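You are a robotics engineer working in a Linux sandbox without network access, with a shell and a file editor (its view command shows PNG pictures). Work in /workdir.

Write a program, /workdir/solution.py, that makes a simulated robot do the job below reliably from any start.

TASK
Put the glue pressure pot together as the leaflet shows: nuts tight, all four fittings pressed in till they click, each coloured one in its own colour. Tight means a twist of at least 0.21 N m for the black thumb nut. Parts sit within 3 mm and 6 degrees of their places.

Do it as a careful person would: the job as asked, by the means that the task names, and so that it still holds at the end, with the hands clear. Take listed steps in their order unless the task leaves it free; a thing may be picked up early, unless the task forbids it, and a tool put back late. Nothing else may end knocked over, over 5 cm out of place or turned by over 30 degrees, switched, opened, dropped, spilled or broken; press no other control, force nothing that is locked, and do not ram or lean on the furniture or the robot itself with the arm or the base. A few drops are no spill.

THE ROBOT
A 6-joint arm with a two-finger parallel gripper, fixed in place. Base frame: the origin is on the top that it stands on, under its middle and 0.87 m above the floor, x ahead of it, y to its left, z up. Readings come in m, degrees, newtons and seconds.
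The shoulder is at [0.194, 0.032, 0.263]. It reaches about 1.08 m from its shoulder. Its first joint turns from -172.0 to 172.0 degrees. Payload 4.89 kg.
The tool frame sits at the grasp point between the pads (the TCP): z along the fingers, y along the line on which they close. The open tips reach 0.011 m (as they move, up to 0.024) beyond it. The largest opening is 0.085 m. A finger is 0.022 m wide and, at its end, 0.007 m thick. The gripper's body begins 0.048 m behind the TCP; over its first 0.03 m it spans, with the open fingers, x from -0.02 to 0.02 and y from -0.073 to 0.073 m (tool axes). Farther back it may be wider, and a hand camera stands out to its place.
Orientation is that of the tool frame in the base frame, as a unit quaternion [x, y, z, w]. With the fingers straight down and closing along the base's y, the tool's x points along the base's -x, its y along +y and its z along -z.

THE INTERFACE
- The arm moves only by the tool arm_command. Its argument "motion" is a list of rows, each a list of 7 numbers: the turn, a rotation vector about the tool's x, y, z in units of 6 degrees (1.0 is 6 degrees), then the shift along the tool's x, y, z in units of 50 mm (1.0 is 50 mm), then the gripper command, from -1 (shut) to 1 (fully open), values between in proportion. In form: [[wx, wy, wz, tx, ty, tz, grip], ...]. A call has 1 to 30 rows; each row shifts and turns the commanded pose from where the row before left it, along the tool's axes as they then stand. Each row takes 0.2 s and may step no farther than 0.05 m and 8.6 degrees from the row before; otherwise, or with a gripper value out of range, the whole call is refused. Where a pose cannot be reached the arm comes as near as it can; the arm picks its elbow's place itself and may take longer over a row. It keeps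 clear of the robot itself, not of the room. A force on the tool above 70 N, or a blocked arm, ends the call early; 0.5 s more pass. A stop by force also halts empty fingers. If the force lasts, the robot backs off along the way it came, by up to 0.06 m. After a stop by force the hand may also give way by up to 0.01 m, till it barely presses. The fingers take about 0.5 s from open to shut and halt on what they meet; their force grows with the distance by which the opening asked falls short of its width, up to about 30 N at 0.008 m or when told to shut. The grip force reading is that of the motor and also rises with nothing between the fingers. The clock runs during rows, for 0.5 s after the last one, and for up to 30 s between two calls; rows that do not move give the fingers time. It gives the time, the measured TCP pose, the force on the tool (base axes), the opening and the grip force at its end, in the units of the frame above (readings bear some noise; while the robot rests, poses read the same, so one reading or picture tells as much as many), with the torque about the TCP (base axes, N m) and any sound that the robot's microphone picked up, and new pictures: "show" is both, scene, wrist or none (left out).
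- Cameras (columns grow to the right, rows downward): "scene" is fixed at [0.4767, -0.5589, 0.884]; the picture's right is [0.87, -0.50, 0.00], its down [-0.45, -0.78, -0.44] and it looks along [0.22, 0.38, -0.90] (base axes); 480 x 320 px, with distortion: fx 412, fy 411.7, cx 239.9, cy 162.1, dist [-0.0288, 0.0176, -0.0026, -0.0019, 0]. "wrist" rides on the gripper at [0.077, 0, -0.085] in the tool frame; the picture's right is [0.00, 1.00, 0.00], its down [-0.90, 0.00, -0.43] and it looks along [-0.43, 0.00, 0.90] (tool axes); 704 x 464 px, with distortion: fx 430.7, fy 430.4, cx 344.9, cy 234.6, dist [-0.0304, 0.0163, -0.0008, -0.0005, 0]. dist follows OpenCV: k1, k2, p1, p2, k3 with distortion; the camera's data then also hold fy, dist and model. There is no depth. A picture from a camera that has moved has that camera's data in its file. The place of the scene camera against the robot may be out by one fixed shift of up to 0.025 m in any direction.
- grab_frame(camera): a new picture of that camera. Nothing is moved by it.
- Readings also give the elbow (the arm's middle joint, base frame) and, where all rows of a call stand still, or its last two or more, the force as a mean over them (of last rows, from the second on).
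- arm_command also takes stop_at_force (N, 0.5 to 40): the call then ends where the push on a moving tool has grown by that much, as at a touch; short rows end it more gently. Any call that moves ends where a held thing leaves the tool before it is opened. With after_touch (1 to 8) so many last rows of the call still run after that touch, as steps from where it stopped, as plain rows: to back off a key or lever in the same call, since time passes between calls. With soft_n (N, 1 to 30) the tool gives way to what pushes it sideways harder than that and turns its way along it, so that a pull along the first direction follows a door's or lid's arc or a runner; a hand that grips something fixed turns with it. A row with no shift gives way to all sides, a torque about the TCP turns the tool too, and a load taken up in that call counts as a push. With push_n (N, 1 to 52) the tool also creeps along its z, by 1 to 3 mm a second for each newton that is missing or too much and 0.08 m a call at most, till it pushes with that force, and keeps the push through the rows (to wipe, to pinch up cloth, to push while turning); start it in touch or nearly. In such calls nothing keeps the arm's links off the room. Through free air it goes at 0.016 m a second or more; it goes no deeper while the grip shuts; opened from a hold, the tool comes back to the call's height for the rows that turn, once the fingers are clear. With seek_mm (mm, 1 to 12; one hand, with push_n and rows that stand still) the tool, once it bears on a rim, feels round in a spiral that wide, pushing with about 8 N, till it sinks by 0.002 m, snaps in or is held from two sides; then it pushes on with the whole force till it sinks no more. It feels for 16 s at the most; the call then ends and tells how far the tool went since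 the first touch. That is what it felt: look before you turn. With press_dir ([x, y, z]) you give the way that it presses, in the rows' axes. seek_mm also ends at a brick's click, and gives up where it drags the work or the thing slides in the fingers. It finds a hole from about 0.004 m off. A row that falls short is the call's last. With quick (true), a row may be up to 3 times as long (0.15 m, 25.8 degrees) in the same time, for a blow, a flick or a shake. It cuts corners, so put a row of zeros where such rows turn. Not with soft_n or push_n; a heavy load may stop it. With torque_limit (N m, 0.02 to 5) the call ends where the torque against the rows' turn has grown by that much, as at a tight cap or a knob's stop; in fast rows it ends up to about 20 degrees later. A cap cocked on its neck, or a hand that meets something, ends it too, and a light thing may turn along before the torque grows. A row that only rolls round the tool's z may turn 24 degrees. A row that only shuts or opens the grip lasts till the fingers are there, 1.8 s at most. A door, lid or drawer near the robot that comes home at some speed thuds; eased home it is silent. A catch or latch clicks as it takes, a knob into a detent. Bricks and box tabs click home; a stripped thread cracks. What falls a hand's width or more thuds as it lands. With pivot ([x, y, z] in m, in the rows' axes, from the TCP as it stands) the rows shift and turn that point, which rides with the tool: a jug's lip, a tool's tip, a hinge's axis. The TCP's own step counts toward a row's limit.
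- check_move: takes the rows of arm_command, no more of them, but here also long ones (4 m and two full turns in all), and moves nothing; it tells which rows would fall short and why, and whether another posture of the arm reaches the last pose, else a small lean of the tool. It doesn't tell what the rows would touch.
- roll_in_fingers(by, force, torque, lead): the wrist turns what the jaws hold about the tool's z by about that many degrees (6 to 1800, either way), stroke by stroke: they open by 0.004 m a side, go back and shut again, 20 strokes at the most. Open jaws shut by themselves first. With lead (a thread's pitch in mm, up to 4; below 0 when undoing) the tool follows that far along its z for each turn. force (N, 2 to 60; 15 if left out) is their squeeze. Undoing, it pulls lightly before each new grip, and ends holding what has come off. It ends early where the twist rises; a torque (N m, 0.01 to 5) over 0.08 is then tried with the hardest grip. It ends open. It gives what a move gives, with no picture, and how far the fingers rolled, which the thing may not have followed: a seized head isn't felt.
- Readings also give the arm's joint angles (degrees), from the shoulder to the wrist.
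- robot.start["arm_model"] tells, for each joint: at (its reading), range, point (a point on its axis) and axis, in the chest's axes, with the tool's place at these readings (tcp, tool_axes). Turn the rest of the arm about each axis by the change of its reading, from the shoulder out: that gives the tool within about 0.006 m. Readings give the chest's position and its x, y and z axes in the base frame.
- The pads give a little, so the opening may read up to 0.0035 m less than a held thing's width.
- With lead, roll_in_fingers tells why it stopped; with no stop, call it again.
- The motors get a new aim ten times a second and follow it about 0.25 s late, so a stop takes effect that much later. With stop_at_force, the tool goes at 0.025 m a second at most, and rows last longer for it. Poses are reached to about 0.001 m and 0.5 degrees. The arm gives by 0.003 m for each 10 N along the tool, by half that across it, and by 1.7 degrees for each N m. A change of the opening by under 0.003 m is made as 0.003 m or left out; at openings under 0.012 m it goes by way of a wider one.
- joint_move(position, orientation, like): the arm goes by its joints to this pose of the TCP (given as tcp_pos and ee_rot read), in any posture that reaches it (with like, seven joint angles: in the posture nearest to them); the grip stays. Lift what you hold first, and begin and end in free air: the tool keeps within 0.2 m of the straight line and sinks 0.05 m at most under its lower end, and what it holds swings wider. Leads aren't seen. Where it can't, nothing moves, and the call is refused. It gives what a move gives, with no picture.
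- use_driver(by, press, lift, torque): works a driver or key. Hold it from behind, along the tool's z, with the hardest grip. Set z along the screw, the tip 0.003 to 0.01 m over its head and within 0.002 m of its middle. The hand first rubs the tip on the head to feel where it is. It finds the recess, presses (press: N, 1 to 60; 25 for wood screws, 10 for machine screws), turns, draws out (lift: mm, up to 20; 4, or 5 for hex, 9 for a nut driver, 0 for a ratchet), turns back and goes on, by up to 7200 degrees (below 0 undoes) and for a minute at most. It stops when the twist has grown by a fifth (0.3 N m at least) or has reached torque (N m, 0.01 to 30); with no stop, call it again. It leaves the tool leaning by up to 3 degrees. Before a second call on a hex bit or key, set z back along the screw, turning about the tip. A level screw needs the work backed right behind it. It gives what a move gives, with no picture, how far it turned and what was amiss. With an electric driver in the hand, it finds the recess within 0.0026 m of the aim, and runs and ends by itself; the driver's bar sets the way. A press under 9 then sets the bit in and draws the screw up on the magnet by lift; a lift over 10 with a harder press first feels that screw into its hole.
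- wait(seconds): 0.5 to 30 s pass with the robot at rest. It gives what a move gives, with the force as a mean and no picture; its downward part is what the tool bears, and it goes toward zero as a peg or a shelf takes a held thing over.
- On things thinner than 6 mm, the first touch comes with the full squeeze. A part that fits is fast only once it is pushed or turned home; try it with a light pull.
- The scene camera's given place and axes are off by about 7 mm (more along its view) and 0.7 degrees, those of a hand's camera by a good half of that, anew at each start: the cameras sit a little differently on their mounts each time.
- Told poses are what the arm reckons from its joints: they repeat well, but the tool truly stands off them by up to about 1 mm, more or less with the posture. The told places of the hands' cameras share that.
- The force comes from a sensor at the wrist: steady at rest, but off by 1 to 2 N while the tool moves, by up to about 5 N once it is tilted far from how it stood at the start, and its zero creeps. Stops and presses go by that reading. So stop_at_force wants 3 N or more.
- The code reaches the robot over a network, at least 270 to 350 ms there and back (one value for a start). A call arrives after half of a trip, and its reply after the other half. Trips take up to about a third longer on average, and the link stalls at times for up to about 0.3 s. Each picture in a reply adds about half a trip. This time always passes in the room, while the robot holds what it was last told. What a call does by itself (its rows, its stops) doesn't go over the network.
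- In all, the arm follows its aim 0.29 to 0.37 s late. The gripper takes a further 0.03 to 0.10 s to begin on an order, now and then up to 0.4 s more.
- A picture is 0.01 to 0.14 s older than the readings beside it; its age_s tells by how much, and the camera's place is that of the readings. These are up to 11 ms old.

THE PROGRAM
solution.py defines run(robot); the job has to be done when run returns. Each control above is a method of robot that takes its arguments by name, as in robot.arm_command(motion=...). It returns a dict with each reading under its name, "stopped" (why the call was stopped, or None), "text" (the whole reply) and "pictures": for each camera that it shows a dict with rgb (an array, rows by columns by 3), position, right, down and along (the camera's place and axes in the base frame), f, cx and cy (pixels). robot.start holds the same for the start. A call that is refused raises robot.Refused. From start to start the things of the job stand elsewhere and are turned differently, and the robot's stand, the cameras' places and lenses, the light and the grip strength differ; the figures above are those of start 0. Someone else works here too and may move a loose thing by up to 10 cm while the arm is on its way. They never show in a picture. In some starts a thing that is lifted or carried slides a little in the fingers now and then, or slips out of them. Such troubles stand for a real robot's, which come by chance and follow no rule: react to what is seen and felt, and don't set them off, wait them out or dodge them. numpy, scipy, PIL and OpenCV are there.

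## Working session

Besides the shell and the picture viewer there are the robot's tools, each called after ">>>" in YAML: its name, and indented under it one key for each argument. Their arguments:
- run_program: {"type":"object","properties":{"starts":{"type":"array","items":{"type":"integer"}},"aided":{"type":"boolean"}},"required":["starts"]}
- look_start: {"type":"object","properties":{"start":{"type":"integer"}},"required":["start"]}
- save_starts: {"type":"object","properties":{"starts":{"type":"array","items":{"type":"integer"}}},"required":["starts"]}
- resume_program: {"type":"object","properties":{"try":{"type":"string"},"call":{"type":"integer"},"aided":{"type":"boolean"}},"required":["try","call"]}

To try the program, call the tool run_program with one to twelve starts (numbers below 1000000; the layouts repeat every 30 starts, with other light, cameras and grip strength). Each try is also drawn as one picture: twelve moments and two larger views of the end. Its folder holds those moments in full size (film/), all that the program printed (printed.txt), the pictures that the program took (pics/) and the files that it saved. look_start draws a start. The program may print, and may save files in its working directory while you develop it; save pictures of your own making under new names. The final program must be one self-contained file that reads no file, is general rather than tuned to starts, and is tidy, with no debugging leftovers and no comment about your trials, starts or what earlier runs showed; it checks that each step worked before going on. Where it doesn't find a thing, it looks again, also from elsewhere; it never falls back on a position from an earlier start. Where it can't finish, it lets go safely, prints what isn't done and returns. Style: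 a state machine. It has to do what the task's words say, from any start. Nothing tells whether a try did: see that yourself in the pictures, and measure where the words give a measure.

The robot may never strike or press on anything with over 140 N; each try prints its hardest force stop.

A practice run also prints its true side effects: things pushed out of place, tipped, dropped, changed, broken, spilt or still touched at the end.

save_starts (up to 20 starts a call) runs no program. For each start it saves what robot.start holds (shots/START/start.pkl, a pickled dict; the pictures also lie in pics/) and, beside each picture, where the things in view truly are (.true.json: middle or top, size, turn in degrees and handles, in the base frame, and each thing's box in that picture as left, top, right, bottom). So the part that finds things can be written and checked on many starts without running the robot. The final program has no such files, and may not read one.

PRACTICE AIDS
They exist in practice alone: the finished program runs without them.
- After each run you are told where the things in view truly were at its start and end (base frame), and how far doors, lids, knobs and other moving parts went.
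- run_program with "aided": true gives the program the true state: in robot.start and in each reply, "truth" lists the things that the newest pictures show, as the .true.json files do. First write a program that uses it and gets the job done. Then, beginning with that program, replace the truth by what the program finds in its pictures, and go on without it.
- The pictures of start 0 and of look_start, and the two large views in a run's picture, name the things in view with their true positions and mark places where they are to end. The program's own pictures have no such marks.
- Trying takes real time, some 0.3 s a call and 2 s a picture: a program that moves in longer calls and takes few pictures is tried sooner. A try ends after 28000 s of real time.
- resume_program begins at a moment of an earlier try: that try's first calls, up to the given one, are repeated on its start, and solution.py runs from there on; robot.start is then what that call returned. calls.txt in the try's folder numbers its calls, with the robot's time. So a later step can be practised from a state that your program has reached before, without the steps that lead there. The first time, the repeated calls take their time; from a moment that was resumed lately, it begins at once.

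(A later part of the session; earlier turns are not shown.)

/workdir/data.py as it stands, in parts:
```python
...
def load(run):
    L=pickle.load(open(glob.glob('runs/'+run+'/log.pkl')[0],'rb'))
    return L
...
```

View /workdir/tmp/a.png

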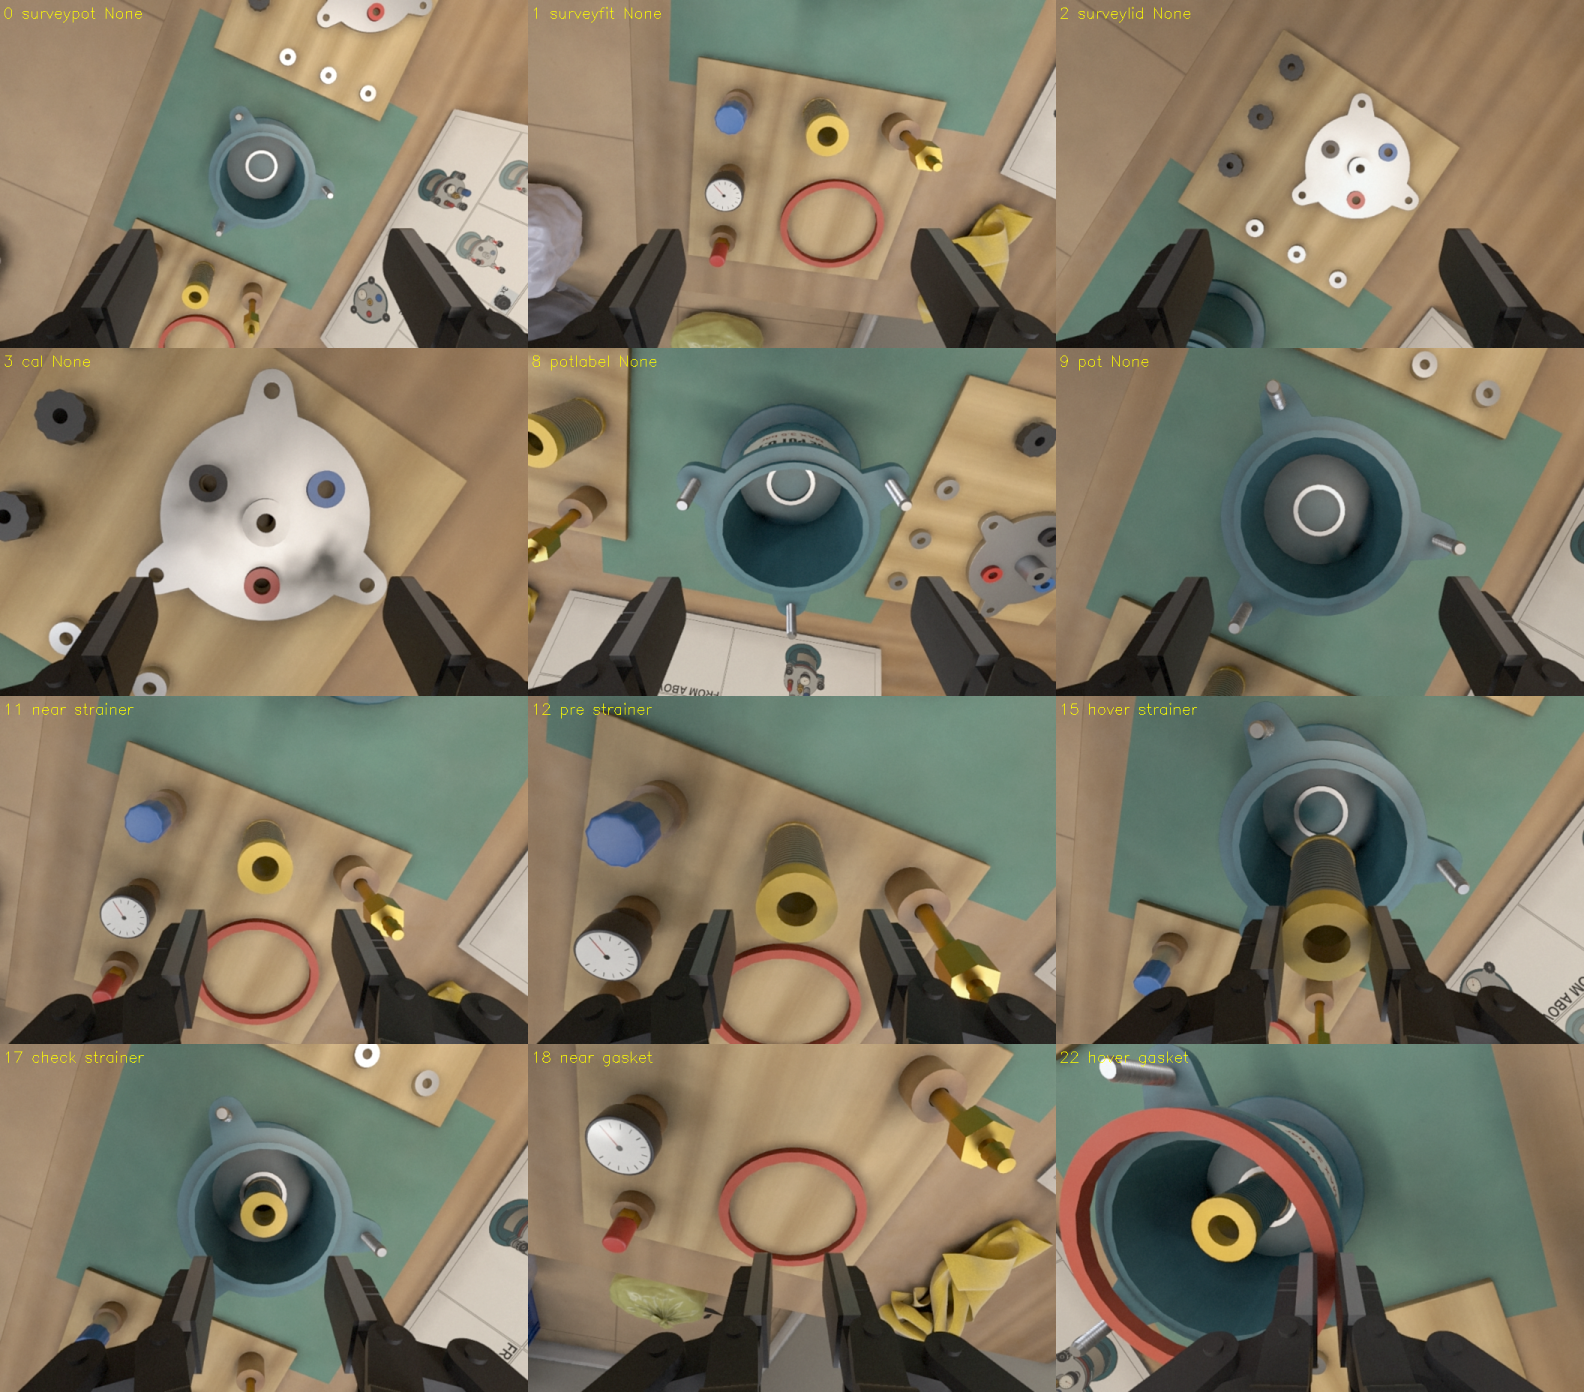

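View /workdir/tmp/b.png

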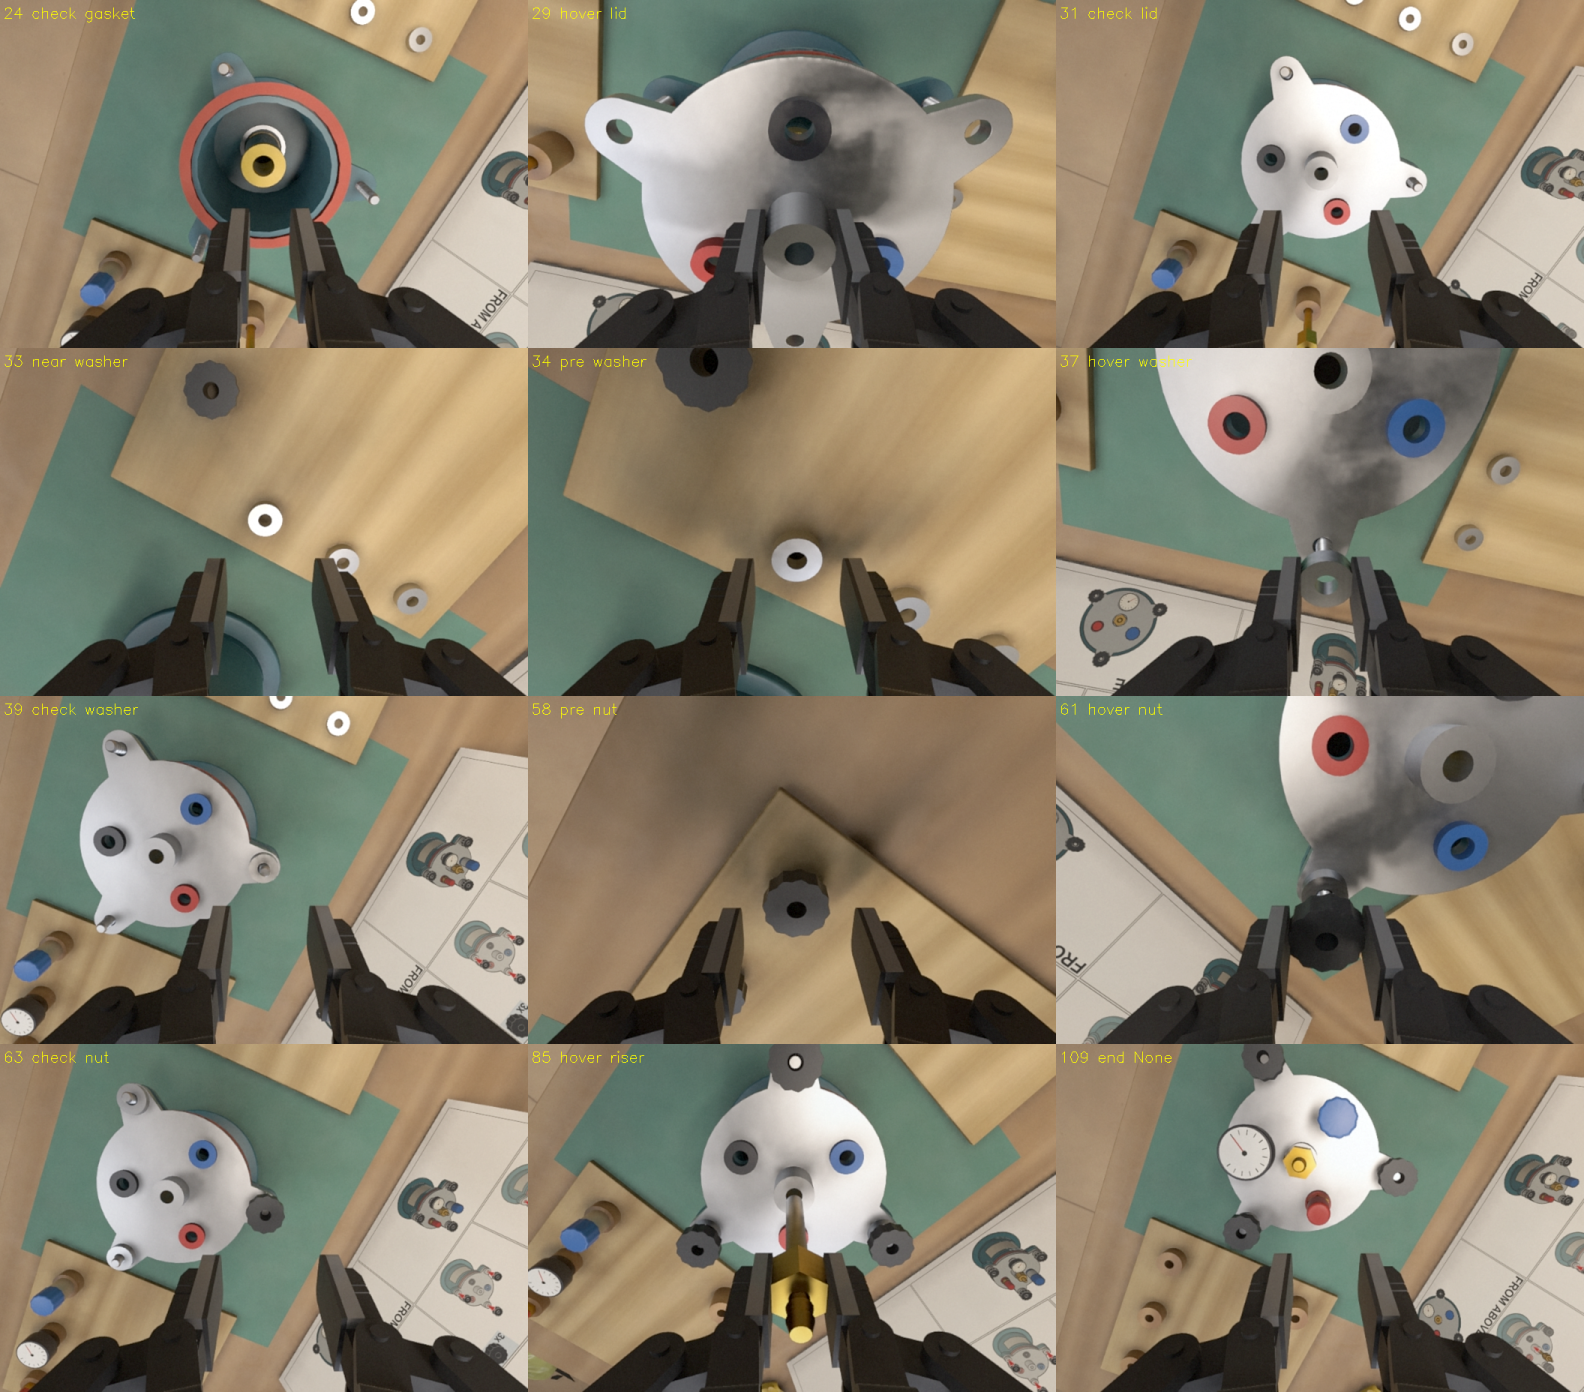

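View /workdir/tmp/c.png

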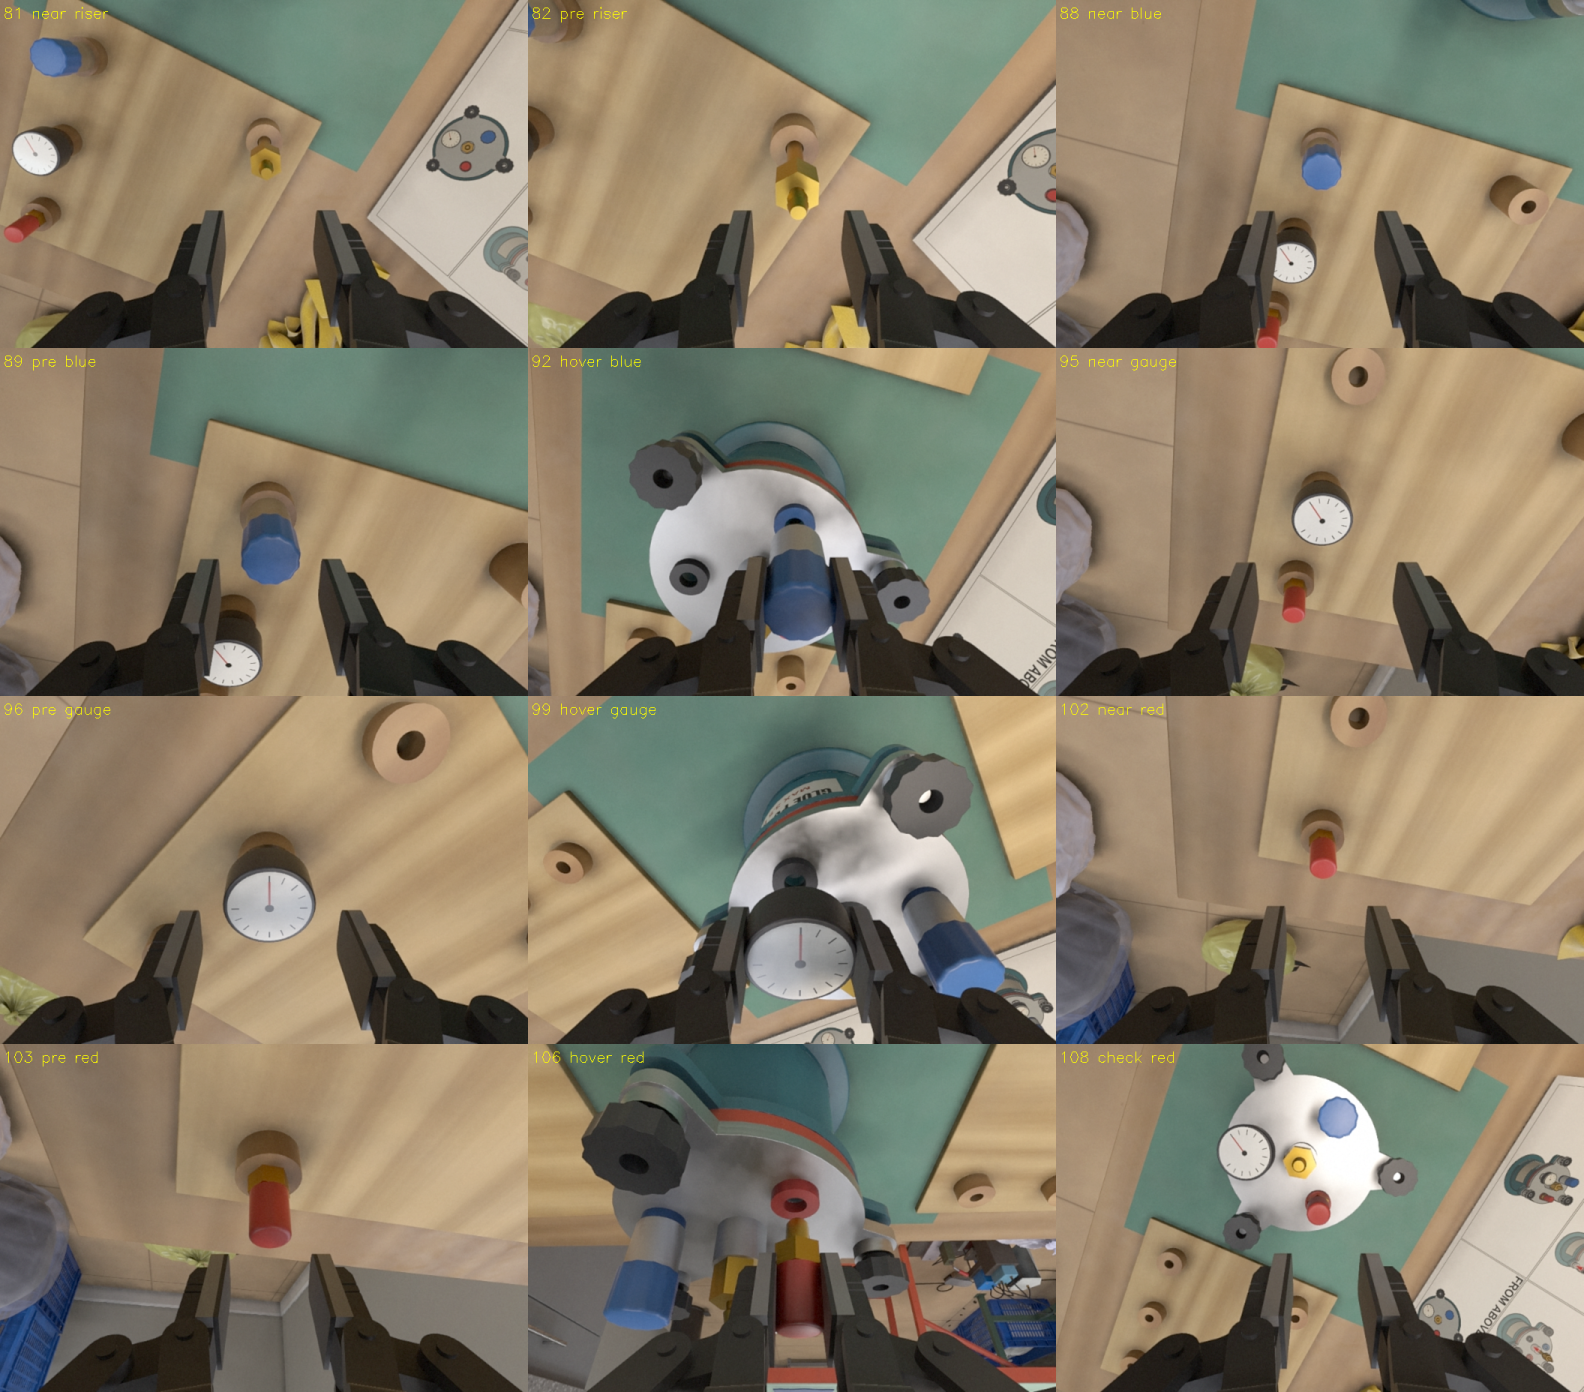

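```bash
cd /workdir && python3 slides.py 014; python3 slides.py 015; python3 -c "
import pickle,glob,json,numpy as np
for s in range(0,30):
    d=pickle.load(open('shots/%d/start.pkl'%s,'rb'))
    c=d['pictures']['scene']; p=np.array(c['position']); a=np.array(c['along'])
    T=json.load(open('shots/%d/pics/000_scene.true.json'%s)); T=T if isinstance(T,list) else T['things']
    pot=[t for t in T if t['name']=='pressure pot'][0]
    lf=[t for t in T if 'leaflet' in t['name']]
    print(s,(p-a*p[2]/a[2]).round(2)[:2],pot['centre'],pot['yaw'],d['tcp_pos'],[(l['centre'],l['size'],l['yaw']) for l in lf])
print(set(t['name'] for t in T))
"
```

```text
014_start2 TRAVEL FAIL [ 0.6996 -0.2463  0.0165] [ 0.9186 -0.4161  0.026 ] t: 89.2; gasket SLIP in hover row 4; gasket lies [0.972, -0.404, -0.118] tilt 0; TRAVEL FAIL [ 0.8571 -0.471  -0.0418] [ 0.8577 -0.4747 -0.0394] t: 433.9
014_start3 strainer hover slid [ 0.  0. -2.] tilt 1; gasket SLIP in lift  row 2; gasket lies [0.981, -0.409, -0.118] tilt 0; gasket hover slid [-16.   1.  -1.] tilt 9; washer MOVED; nut hover slid [-0.  0.  2.] tilt 1
014_start4 gasket hover slid [ 0.  0. -2.] tilt 1; nut MOVED; nut hover slid [-1.  1.  2.] tilt 1
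014_start5 LYING {'black thumb nut', [0.618, -0.344, -0.121], 'yaw': -70.0, 'tilt': 180, 
014_start6 gasket hover slid [-4.  1.  3.] tilt 4; TRAVEL FAIL [ 0.6959 -0.2124  0.1338] [ 0.6965 -0.2127  0.1295] t: 226.1; LYING {'black thumb nut', [0.821, -0.109, -0.119], 'yaw': -36.0, 'tilt': 43, ; LYING {'black thumb nut', [0.821, -0.109, -0.119], 'yaw': -36.0, 'tilt': 43, ; red hover slid [ 2. -1. -1.] tilt 1
014_start7 nut hover slid [-1.  1.  2.] tilt 3; nut hover slid [-2.  1.  1.] tilt 1; TRAVEL FAIL [ 0.6727 -0.2264  0.0502] [ 0.8572 -0.472   0.0804] t: 411.6; gauge SLIP in hover row 6; LYING {'black pressure gauge', [0.743, -0.461, -0.108], 'yaw': -85.0, 'tilt': 180, 
014_start8 gasket lift  slid [-13.   2.   4.] tilt 9; gasket hover slid [-14.  -1. -10.] tilt 25; TRAVEL FAIL [0.5141 0.032  0.0794] [0.5099 0.0319 0.0808] t: 105.6
014_start9 gasket SLIP in lift  row 2; gasket lies [0.988, -0.406, -0.118] tilt 0; nut MOVED
015_start10 TRAVEL FAIL [ 0.9248 -0.3855 -0.0784] [ 0.9214 -0.3848 -0.0811] t: 101.0; washer MOVED
015_start11 TRAVEL FAIL [ 0.6616 -0.2062  0.1788] [ 0.6607 -0.2059  0.1746] t: 444.0
015_start12 
015_start13 gasket SLIP in lift  row 2; gasket lies [0.984, -0.404, -0.118] tilt 0; gasket lift  slid [-10.   2.   5.] tilt 7; gasket hover slid [-10.   1.   3.] tilt 5; nut MOVED; riser SLIP in lift  row 3; riser lies [0.914, -0.287, -0.068] tilt 0; gauge hover slid [ 1. -1. 11.] tilt 4; red lift  slid [ 6.  0. 11.] tilt 8; red hover slid [ 7.  1. 10.] tilt 9
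015_start14 gasket SLIP in lift  row 2; gasket lies [0.979, -0.409, -0.118] tilt 0; TRAVEL FAIL [ 0.6896 -0.204   0.015 ] [ 0.915  -0.379   0.0587] t: 149.8; gasket SLIP in hover row 6; gasket lies [0.979, -0.41, -0.118] tilt 0
015_start15 gasket lift  slid [-10.   2.   6.] tilt 9; gasket hover slid [-10.   0.   1.] tilt 5; washer MOVED; TRAVEL FAIL [ 0.8965 -0.508   0.0265] [ 0.8952 -0.505   0.0182] t: 462.5; TRAVEL FAIL [ 0.74   -0.2474  0.0481] [ 0.8164 -0.3622  0.1085] t: 476.6; red SLIP in hover row 21; red lies [0.812, -0.455, -0.098] tilt 180; LYING {'red safety valve', [0.812, -0.455, -0.098], 'yaw': 148.0, 'tilt': 180, 
015_start16 TRAVEL FAIL [ 0.7676 -0.1678  0.0412] [ 0.5835 -0.1198  0.0407] t: 154.0; washer SLIP in hover row 5; washer lies [0.628, -0.076, -0.118] tilt 0; washer MOVED; blue hover slid [-1.  0.  6.] tilt 0; TRAVEL FAIL [ 0.6987 -0.1852  0.1788] [ 0.6971 -0.1855  0.1743] t: 432.4
015_start17 gasket lift  slid [-15.   2.   5.] tilt 11; gasket hover slid [-16.   1.   1.] tilt 9; washer hover slid [-1.  0.  0.] tilt 3; TRAVEL FAIL [ 0.5326 -0.0373  0.103 ] [ 0.528  -0.0397  0.1049] t: 243.1; TRAVEL FAIL [ 0.4486 -0.0801  0.0014] [ 0.4471 -0.0774  0.0047] t: 330.6; TRAVEL FAIL [ 0.6478 -0.2752  0.0448] [ 0.6479 -0.2763  0.0526] t: 344.0; nut hover slid [-2.  0. -1.] tilt 1; nut no plan nut; TRAVEL FAIL [ 0.7236 -0.2818  0.1188] [ 0.7239 -0.281   0.124 ] t: 403.7; blue hover slid [1. 0. 0.] tilt 3; TRAVEL FAIL [ 0.6998 -0.3146  0.0502] [ 0.8574 -0.4712  0.0685] t: 492.2; gauge SLIP in hover row 5; gauge lies [0.861, -0.447, -0.102] tilt 93; LYING {'black pressure gauge', [0.861, -0.447, -0.102], 'yaw': -4.0, 'tilt': 93, ; TRAVEL FAIL [ 0.768  -0.2821  0.0486] [ 0.7687 -0.2824  0.0533] t: 520.1
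015_start18 TRAVEL FAIL [ 0.8325 -0.4653  0.028 ] [ 0.831  -0.4638  0.0215] t: 418.9
015_start19 washer hover slid [-2.  1.  1.] tilt 1; nut hover slid [-1.  0.  2.] tilt 2; nut hover slid [-2.  0.  1.] tilt 0; riser hover slid [-1.  0.  3.] tilt 0; red hover slid [-1. -2.  1.] tilt 1
015_start20 
015_start21 nut hover slid [1. 2. 0.] tilt 1; TRAVEL FAIL [ 0.501  -0.129  -0.0696] [ 0.4977 -0.1264 -0.0682] t: 314.4; nut hover slid [2. 1. 0.] tilt 3; riser hover slid [-1.  2.  1.] tilt 1; TRAVEL FAIL [ 0.8837 -0.5097  0.0265] [ 0.8817 -0.5067  0.0193] t: 460.4; red hover slid [0. 2. 0.] tilt 1
0 [ 0.69 -0.18] [0.73, -0.227, -0.061] -21.0 [0.2762, -0.3326, 0.178] []
1 [ 0.66 -0.19] [0.73, -0.197, -0.061] -30.0 [0.559, 0.2631, 0.1918] []
2 [ 0.63 -0.24] [0.77, -0.239, -0.061] -48.0 [0.4705, -0.256, 0.2231] []
3 [ 0.65 -0.22] [0.701, -0.216, -0.061] -37.0 [0.4201, -0.2186, 0.2032] []
4 [ 0.67 -0.25] [0.712, -0.202, -0.061] -34.0 [0.3263, -0.3959, 0.1509] []
5 [ 0.68 -0.17] [0.732, -0.19, -0.061] -28.0 [0.4564, 0.2035, 0.1488] []
6 [ 0.62 -0.24] [0.778, -0.232, -0.061] -49.0 [0.4768, 0.218, 0.2204] []
7 [ 0.7  -0.25] [0.706, -0.189, -0.061] -41.0 [0.5696, 0.1824, 0.1407] []
8 [ 0.7  -0.22] [0.697, -0.24, -0.061] -28.0 [0.3232, -0.5091, 0.2229] []
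9 [ 0.71 -0.24] [0.735, -0.231, -0.061] -38.0 [0.4114, 0.2209, 0.1802] []
10 [ 0.69 -0.26] [0.744, -0.258, -0.061] -37.0 [0.6004, 0.2094, 0.1807] [([0.863, 0.055, 0.003], [0.42, 0.193, 0.265], -37.0)]
11 [ 0.66 -0.25] [0.693, -0.233, -0.061] -22.0 [0.6098, 0.1966, 0.2162] []
12 [ 0.64 -0.28] [0.749, -0.207, -0.061] -34.0 [0.4914, 0.271, 0.1802] []
13 [ 0.69 -0.19] [0.721, -0.252, -0.061] -48.0 [0.4457, -0.4014, 0.2137] []
14 [ 0.73 -0.21] [0.758, -0.217, -0.061] -64.0 [0.5205, -0.3518, 0.2371] []
15 [ 0.7  -0.23] [0.705, -0.227, -0.061] -55.0 [0.4371, -0.3837, 0.149] []
16 [ 0.63 -0.28] [0.724, -0.218, -0.061] -41.0 [0.4295, -0.3125, 0.2089] []
17 [ 0.66 -0.22] [0.73, -0.27, -0.061] -39.0 [0.4744, 0.0874, 0.1984] []
18 [ 0.65 -0.29] [0.724, -0.247, -0.061] -24.0 [0.5838, -0.1744, 0.2465] []
19 [ 0.67 -0.23] [0.744, -0.222, -0.061] -22.0 [0.4136, -0.387, 0.1733] []
20 [ 0.64 -0.25] [0.708, -0.225, -0.061] -14.0 [0.4242, -0.2326, 0.1435] []
21 [ 0.62 -0.15] [0.732, -0.198, -0.061] -62.0 [0.4913, 0.2249, 0.1826] []
22 [ 0.68 -0.17] [0.711, -0.207, -0.061] -58.0 [0.2997, -0.3162, 0.2122] []
23 [ 0.75 -0.29] [0.747, -0.218, -0.061] -34.0 [0.4812, -0.1467, 0.1856] []
24 [ 0.7  -0.21] [0.738, -0.239, -0.061] -26.0 [0.5826, -0.1188, 0.2165] [([0.868, 0.035, 0.003], [0.42, 0.193, 0.265], -41.0)]
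25 [ 0.71 -0.24] [0.733, -0.186, -0.061] -42.0 [0.529, 0.3168, 0.1948] []
26 [ 0.72 -0.22] [0.774, -0.219, -0.061] -49.0 [0.4163, -0.4313, 0.1727] []
27 [ 0.68 -0.15] [0.718, -0.259, -0.061] -50.0 [0.6305, 0.0774, 0.1585] [([0.915, 0.039, 0.003], [0.42, 0.193, 0.265], -63.0)]
28 [ 0.66 -0.22] [0.758, -0.249, -0.061] -44.0 [0.5061, 0.0265, 0.2408] []
29 [ 0.66 -0.26] [0.731, -0.215, -0.061] -30.0 [0.5134, 0.1333, 0.1553] [([0.848, 0.07, 0.003], [0.42, 0.193, 0.265], -36.0)]
{'pressure pot lid', 'black thumb nut', 'brass riser pipe', 'glue strainer', 'thick washer', 'pressure pot leaflet', 'pressure pot', 'blue air regulator', 'lid gasket', 'lid board', 'black pressure gauge', 'red safety valve'}
```

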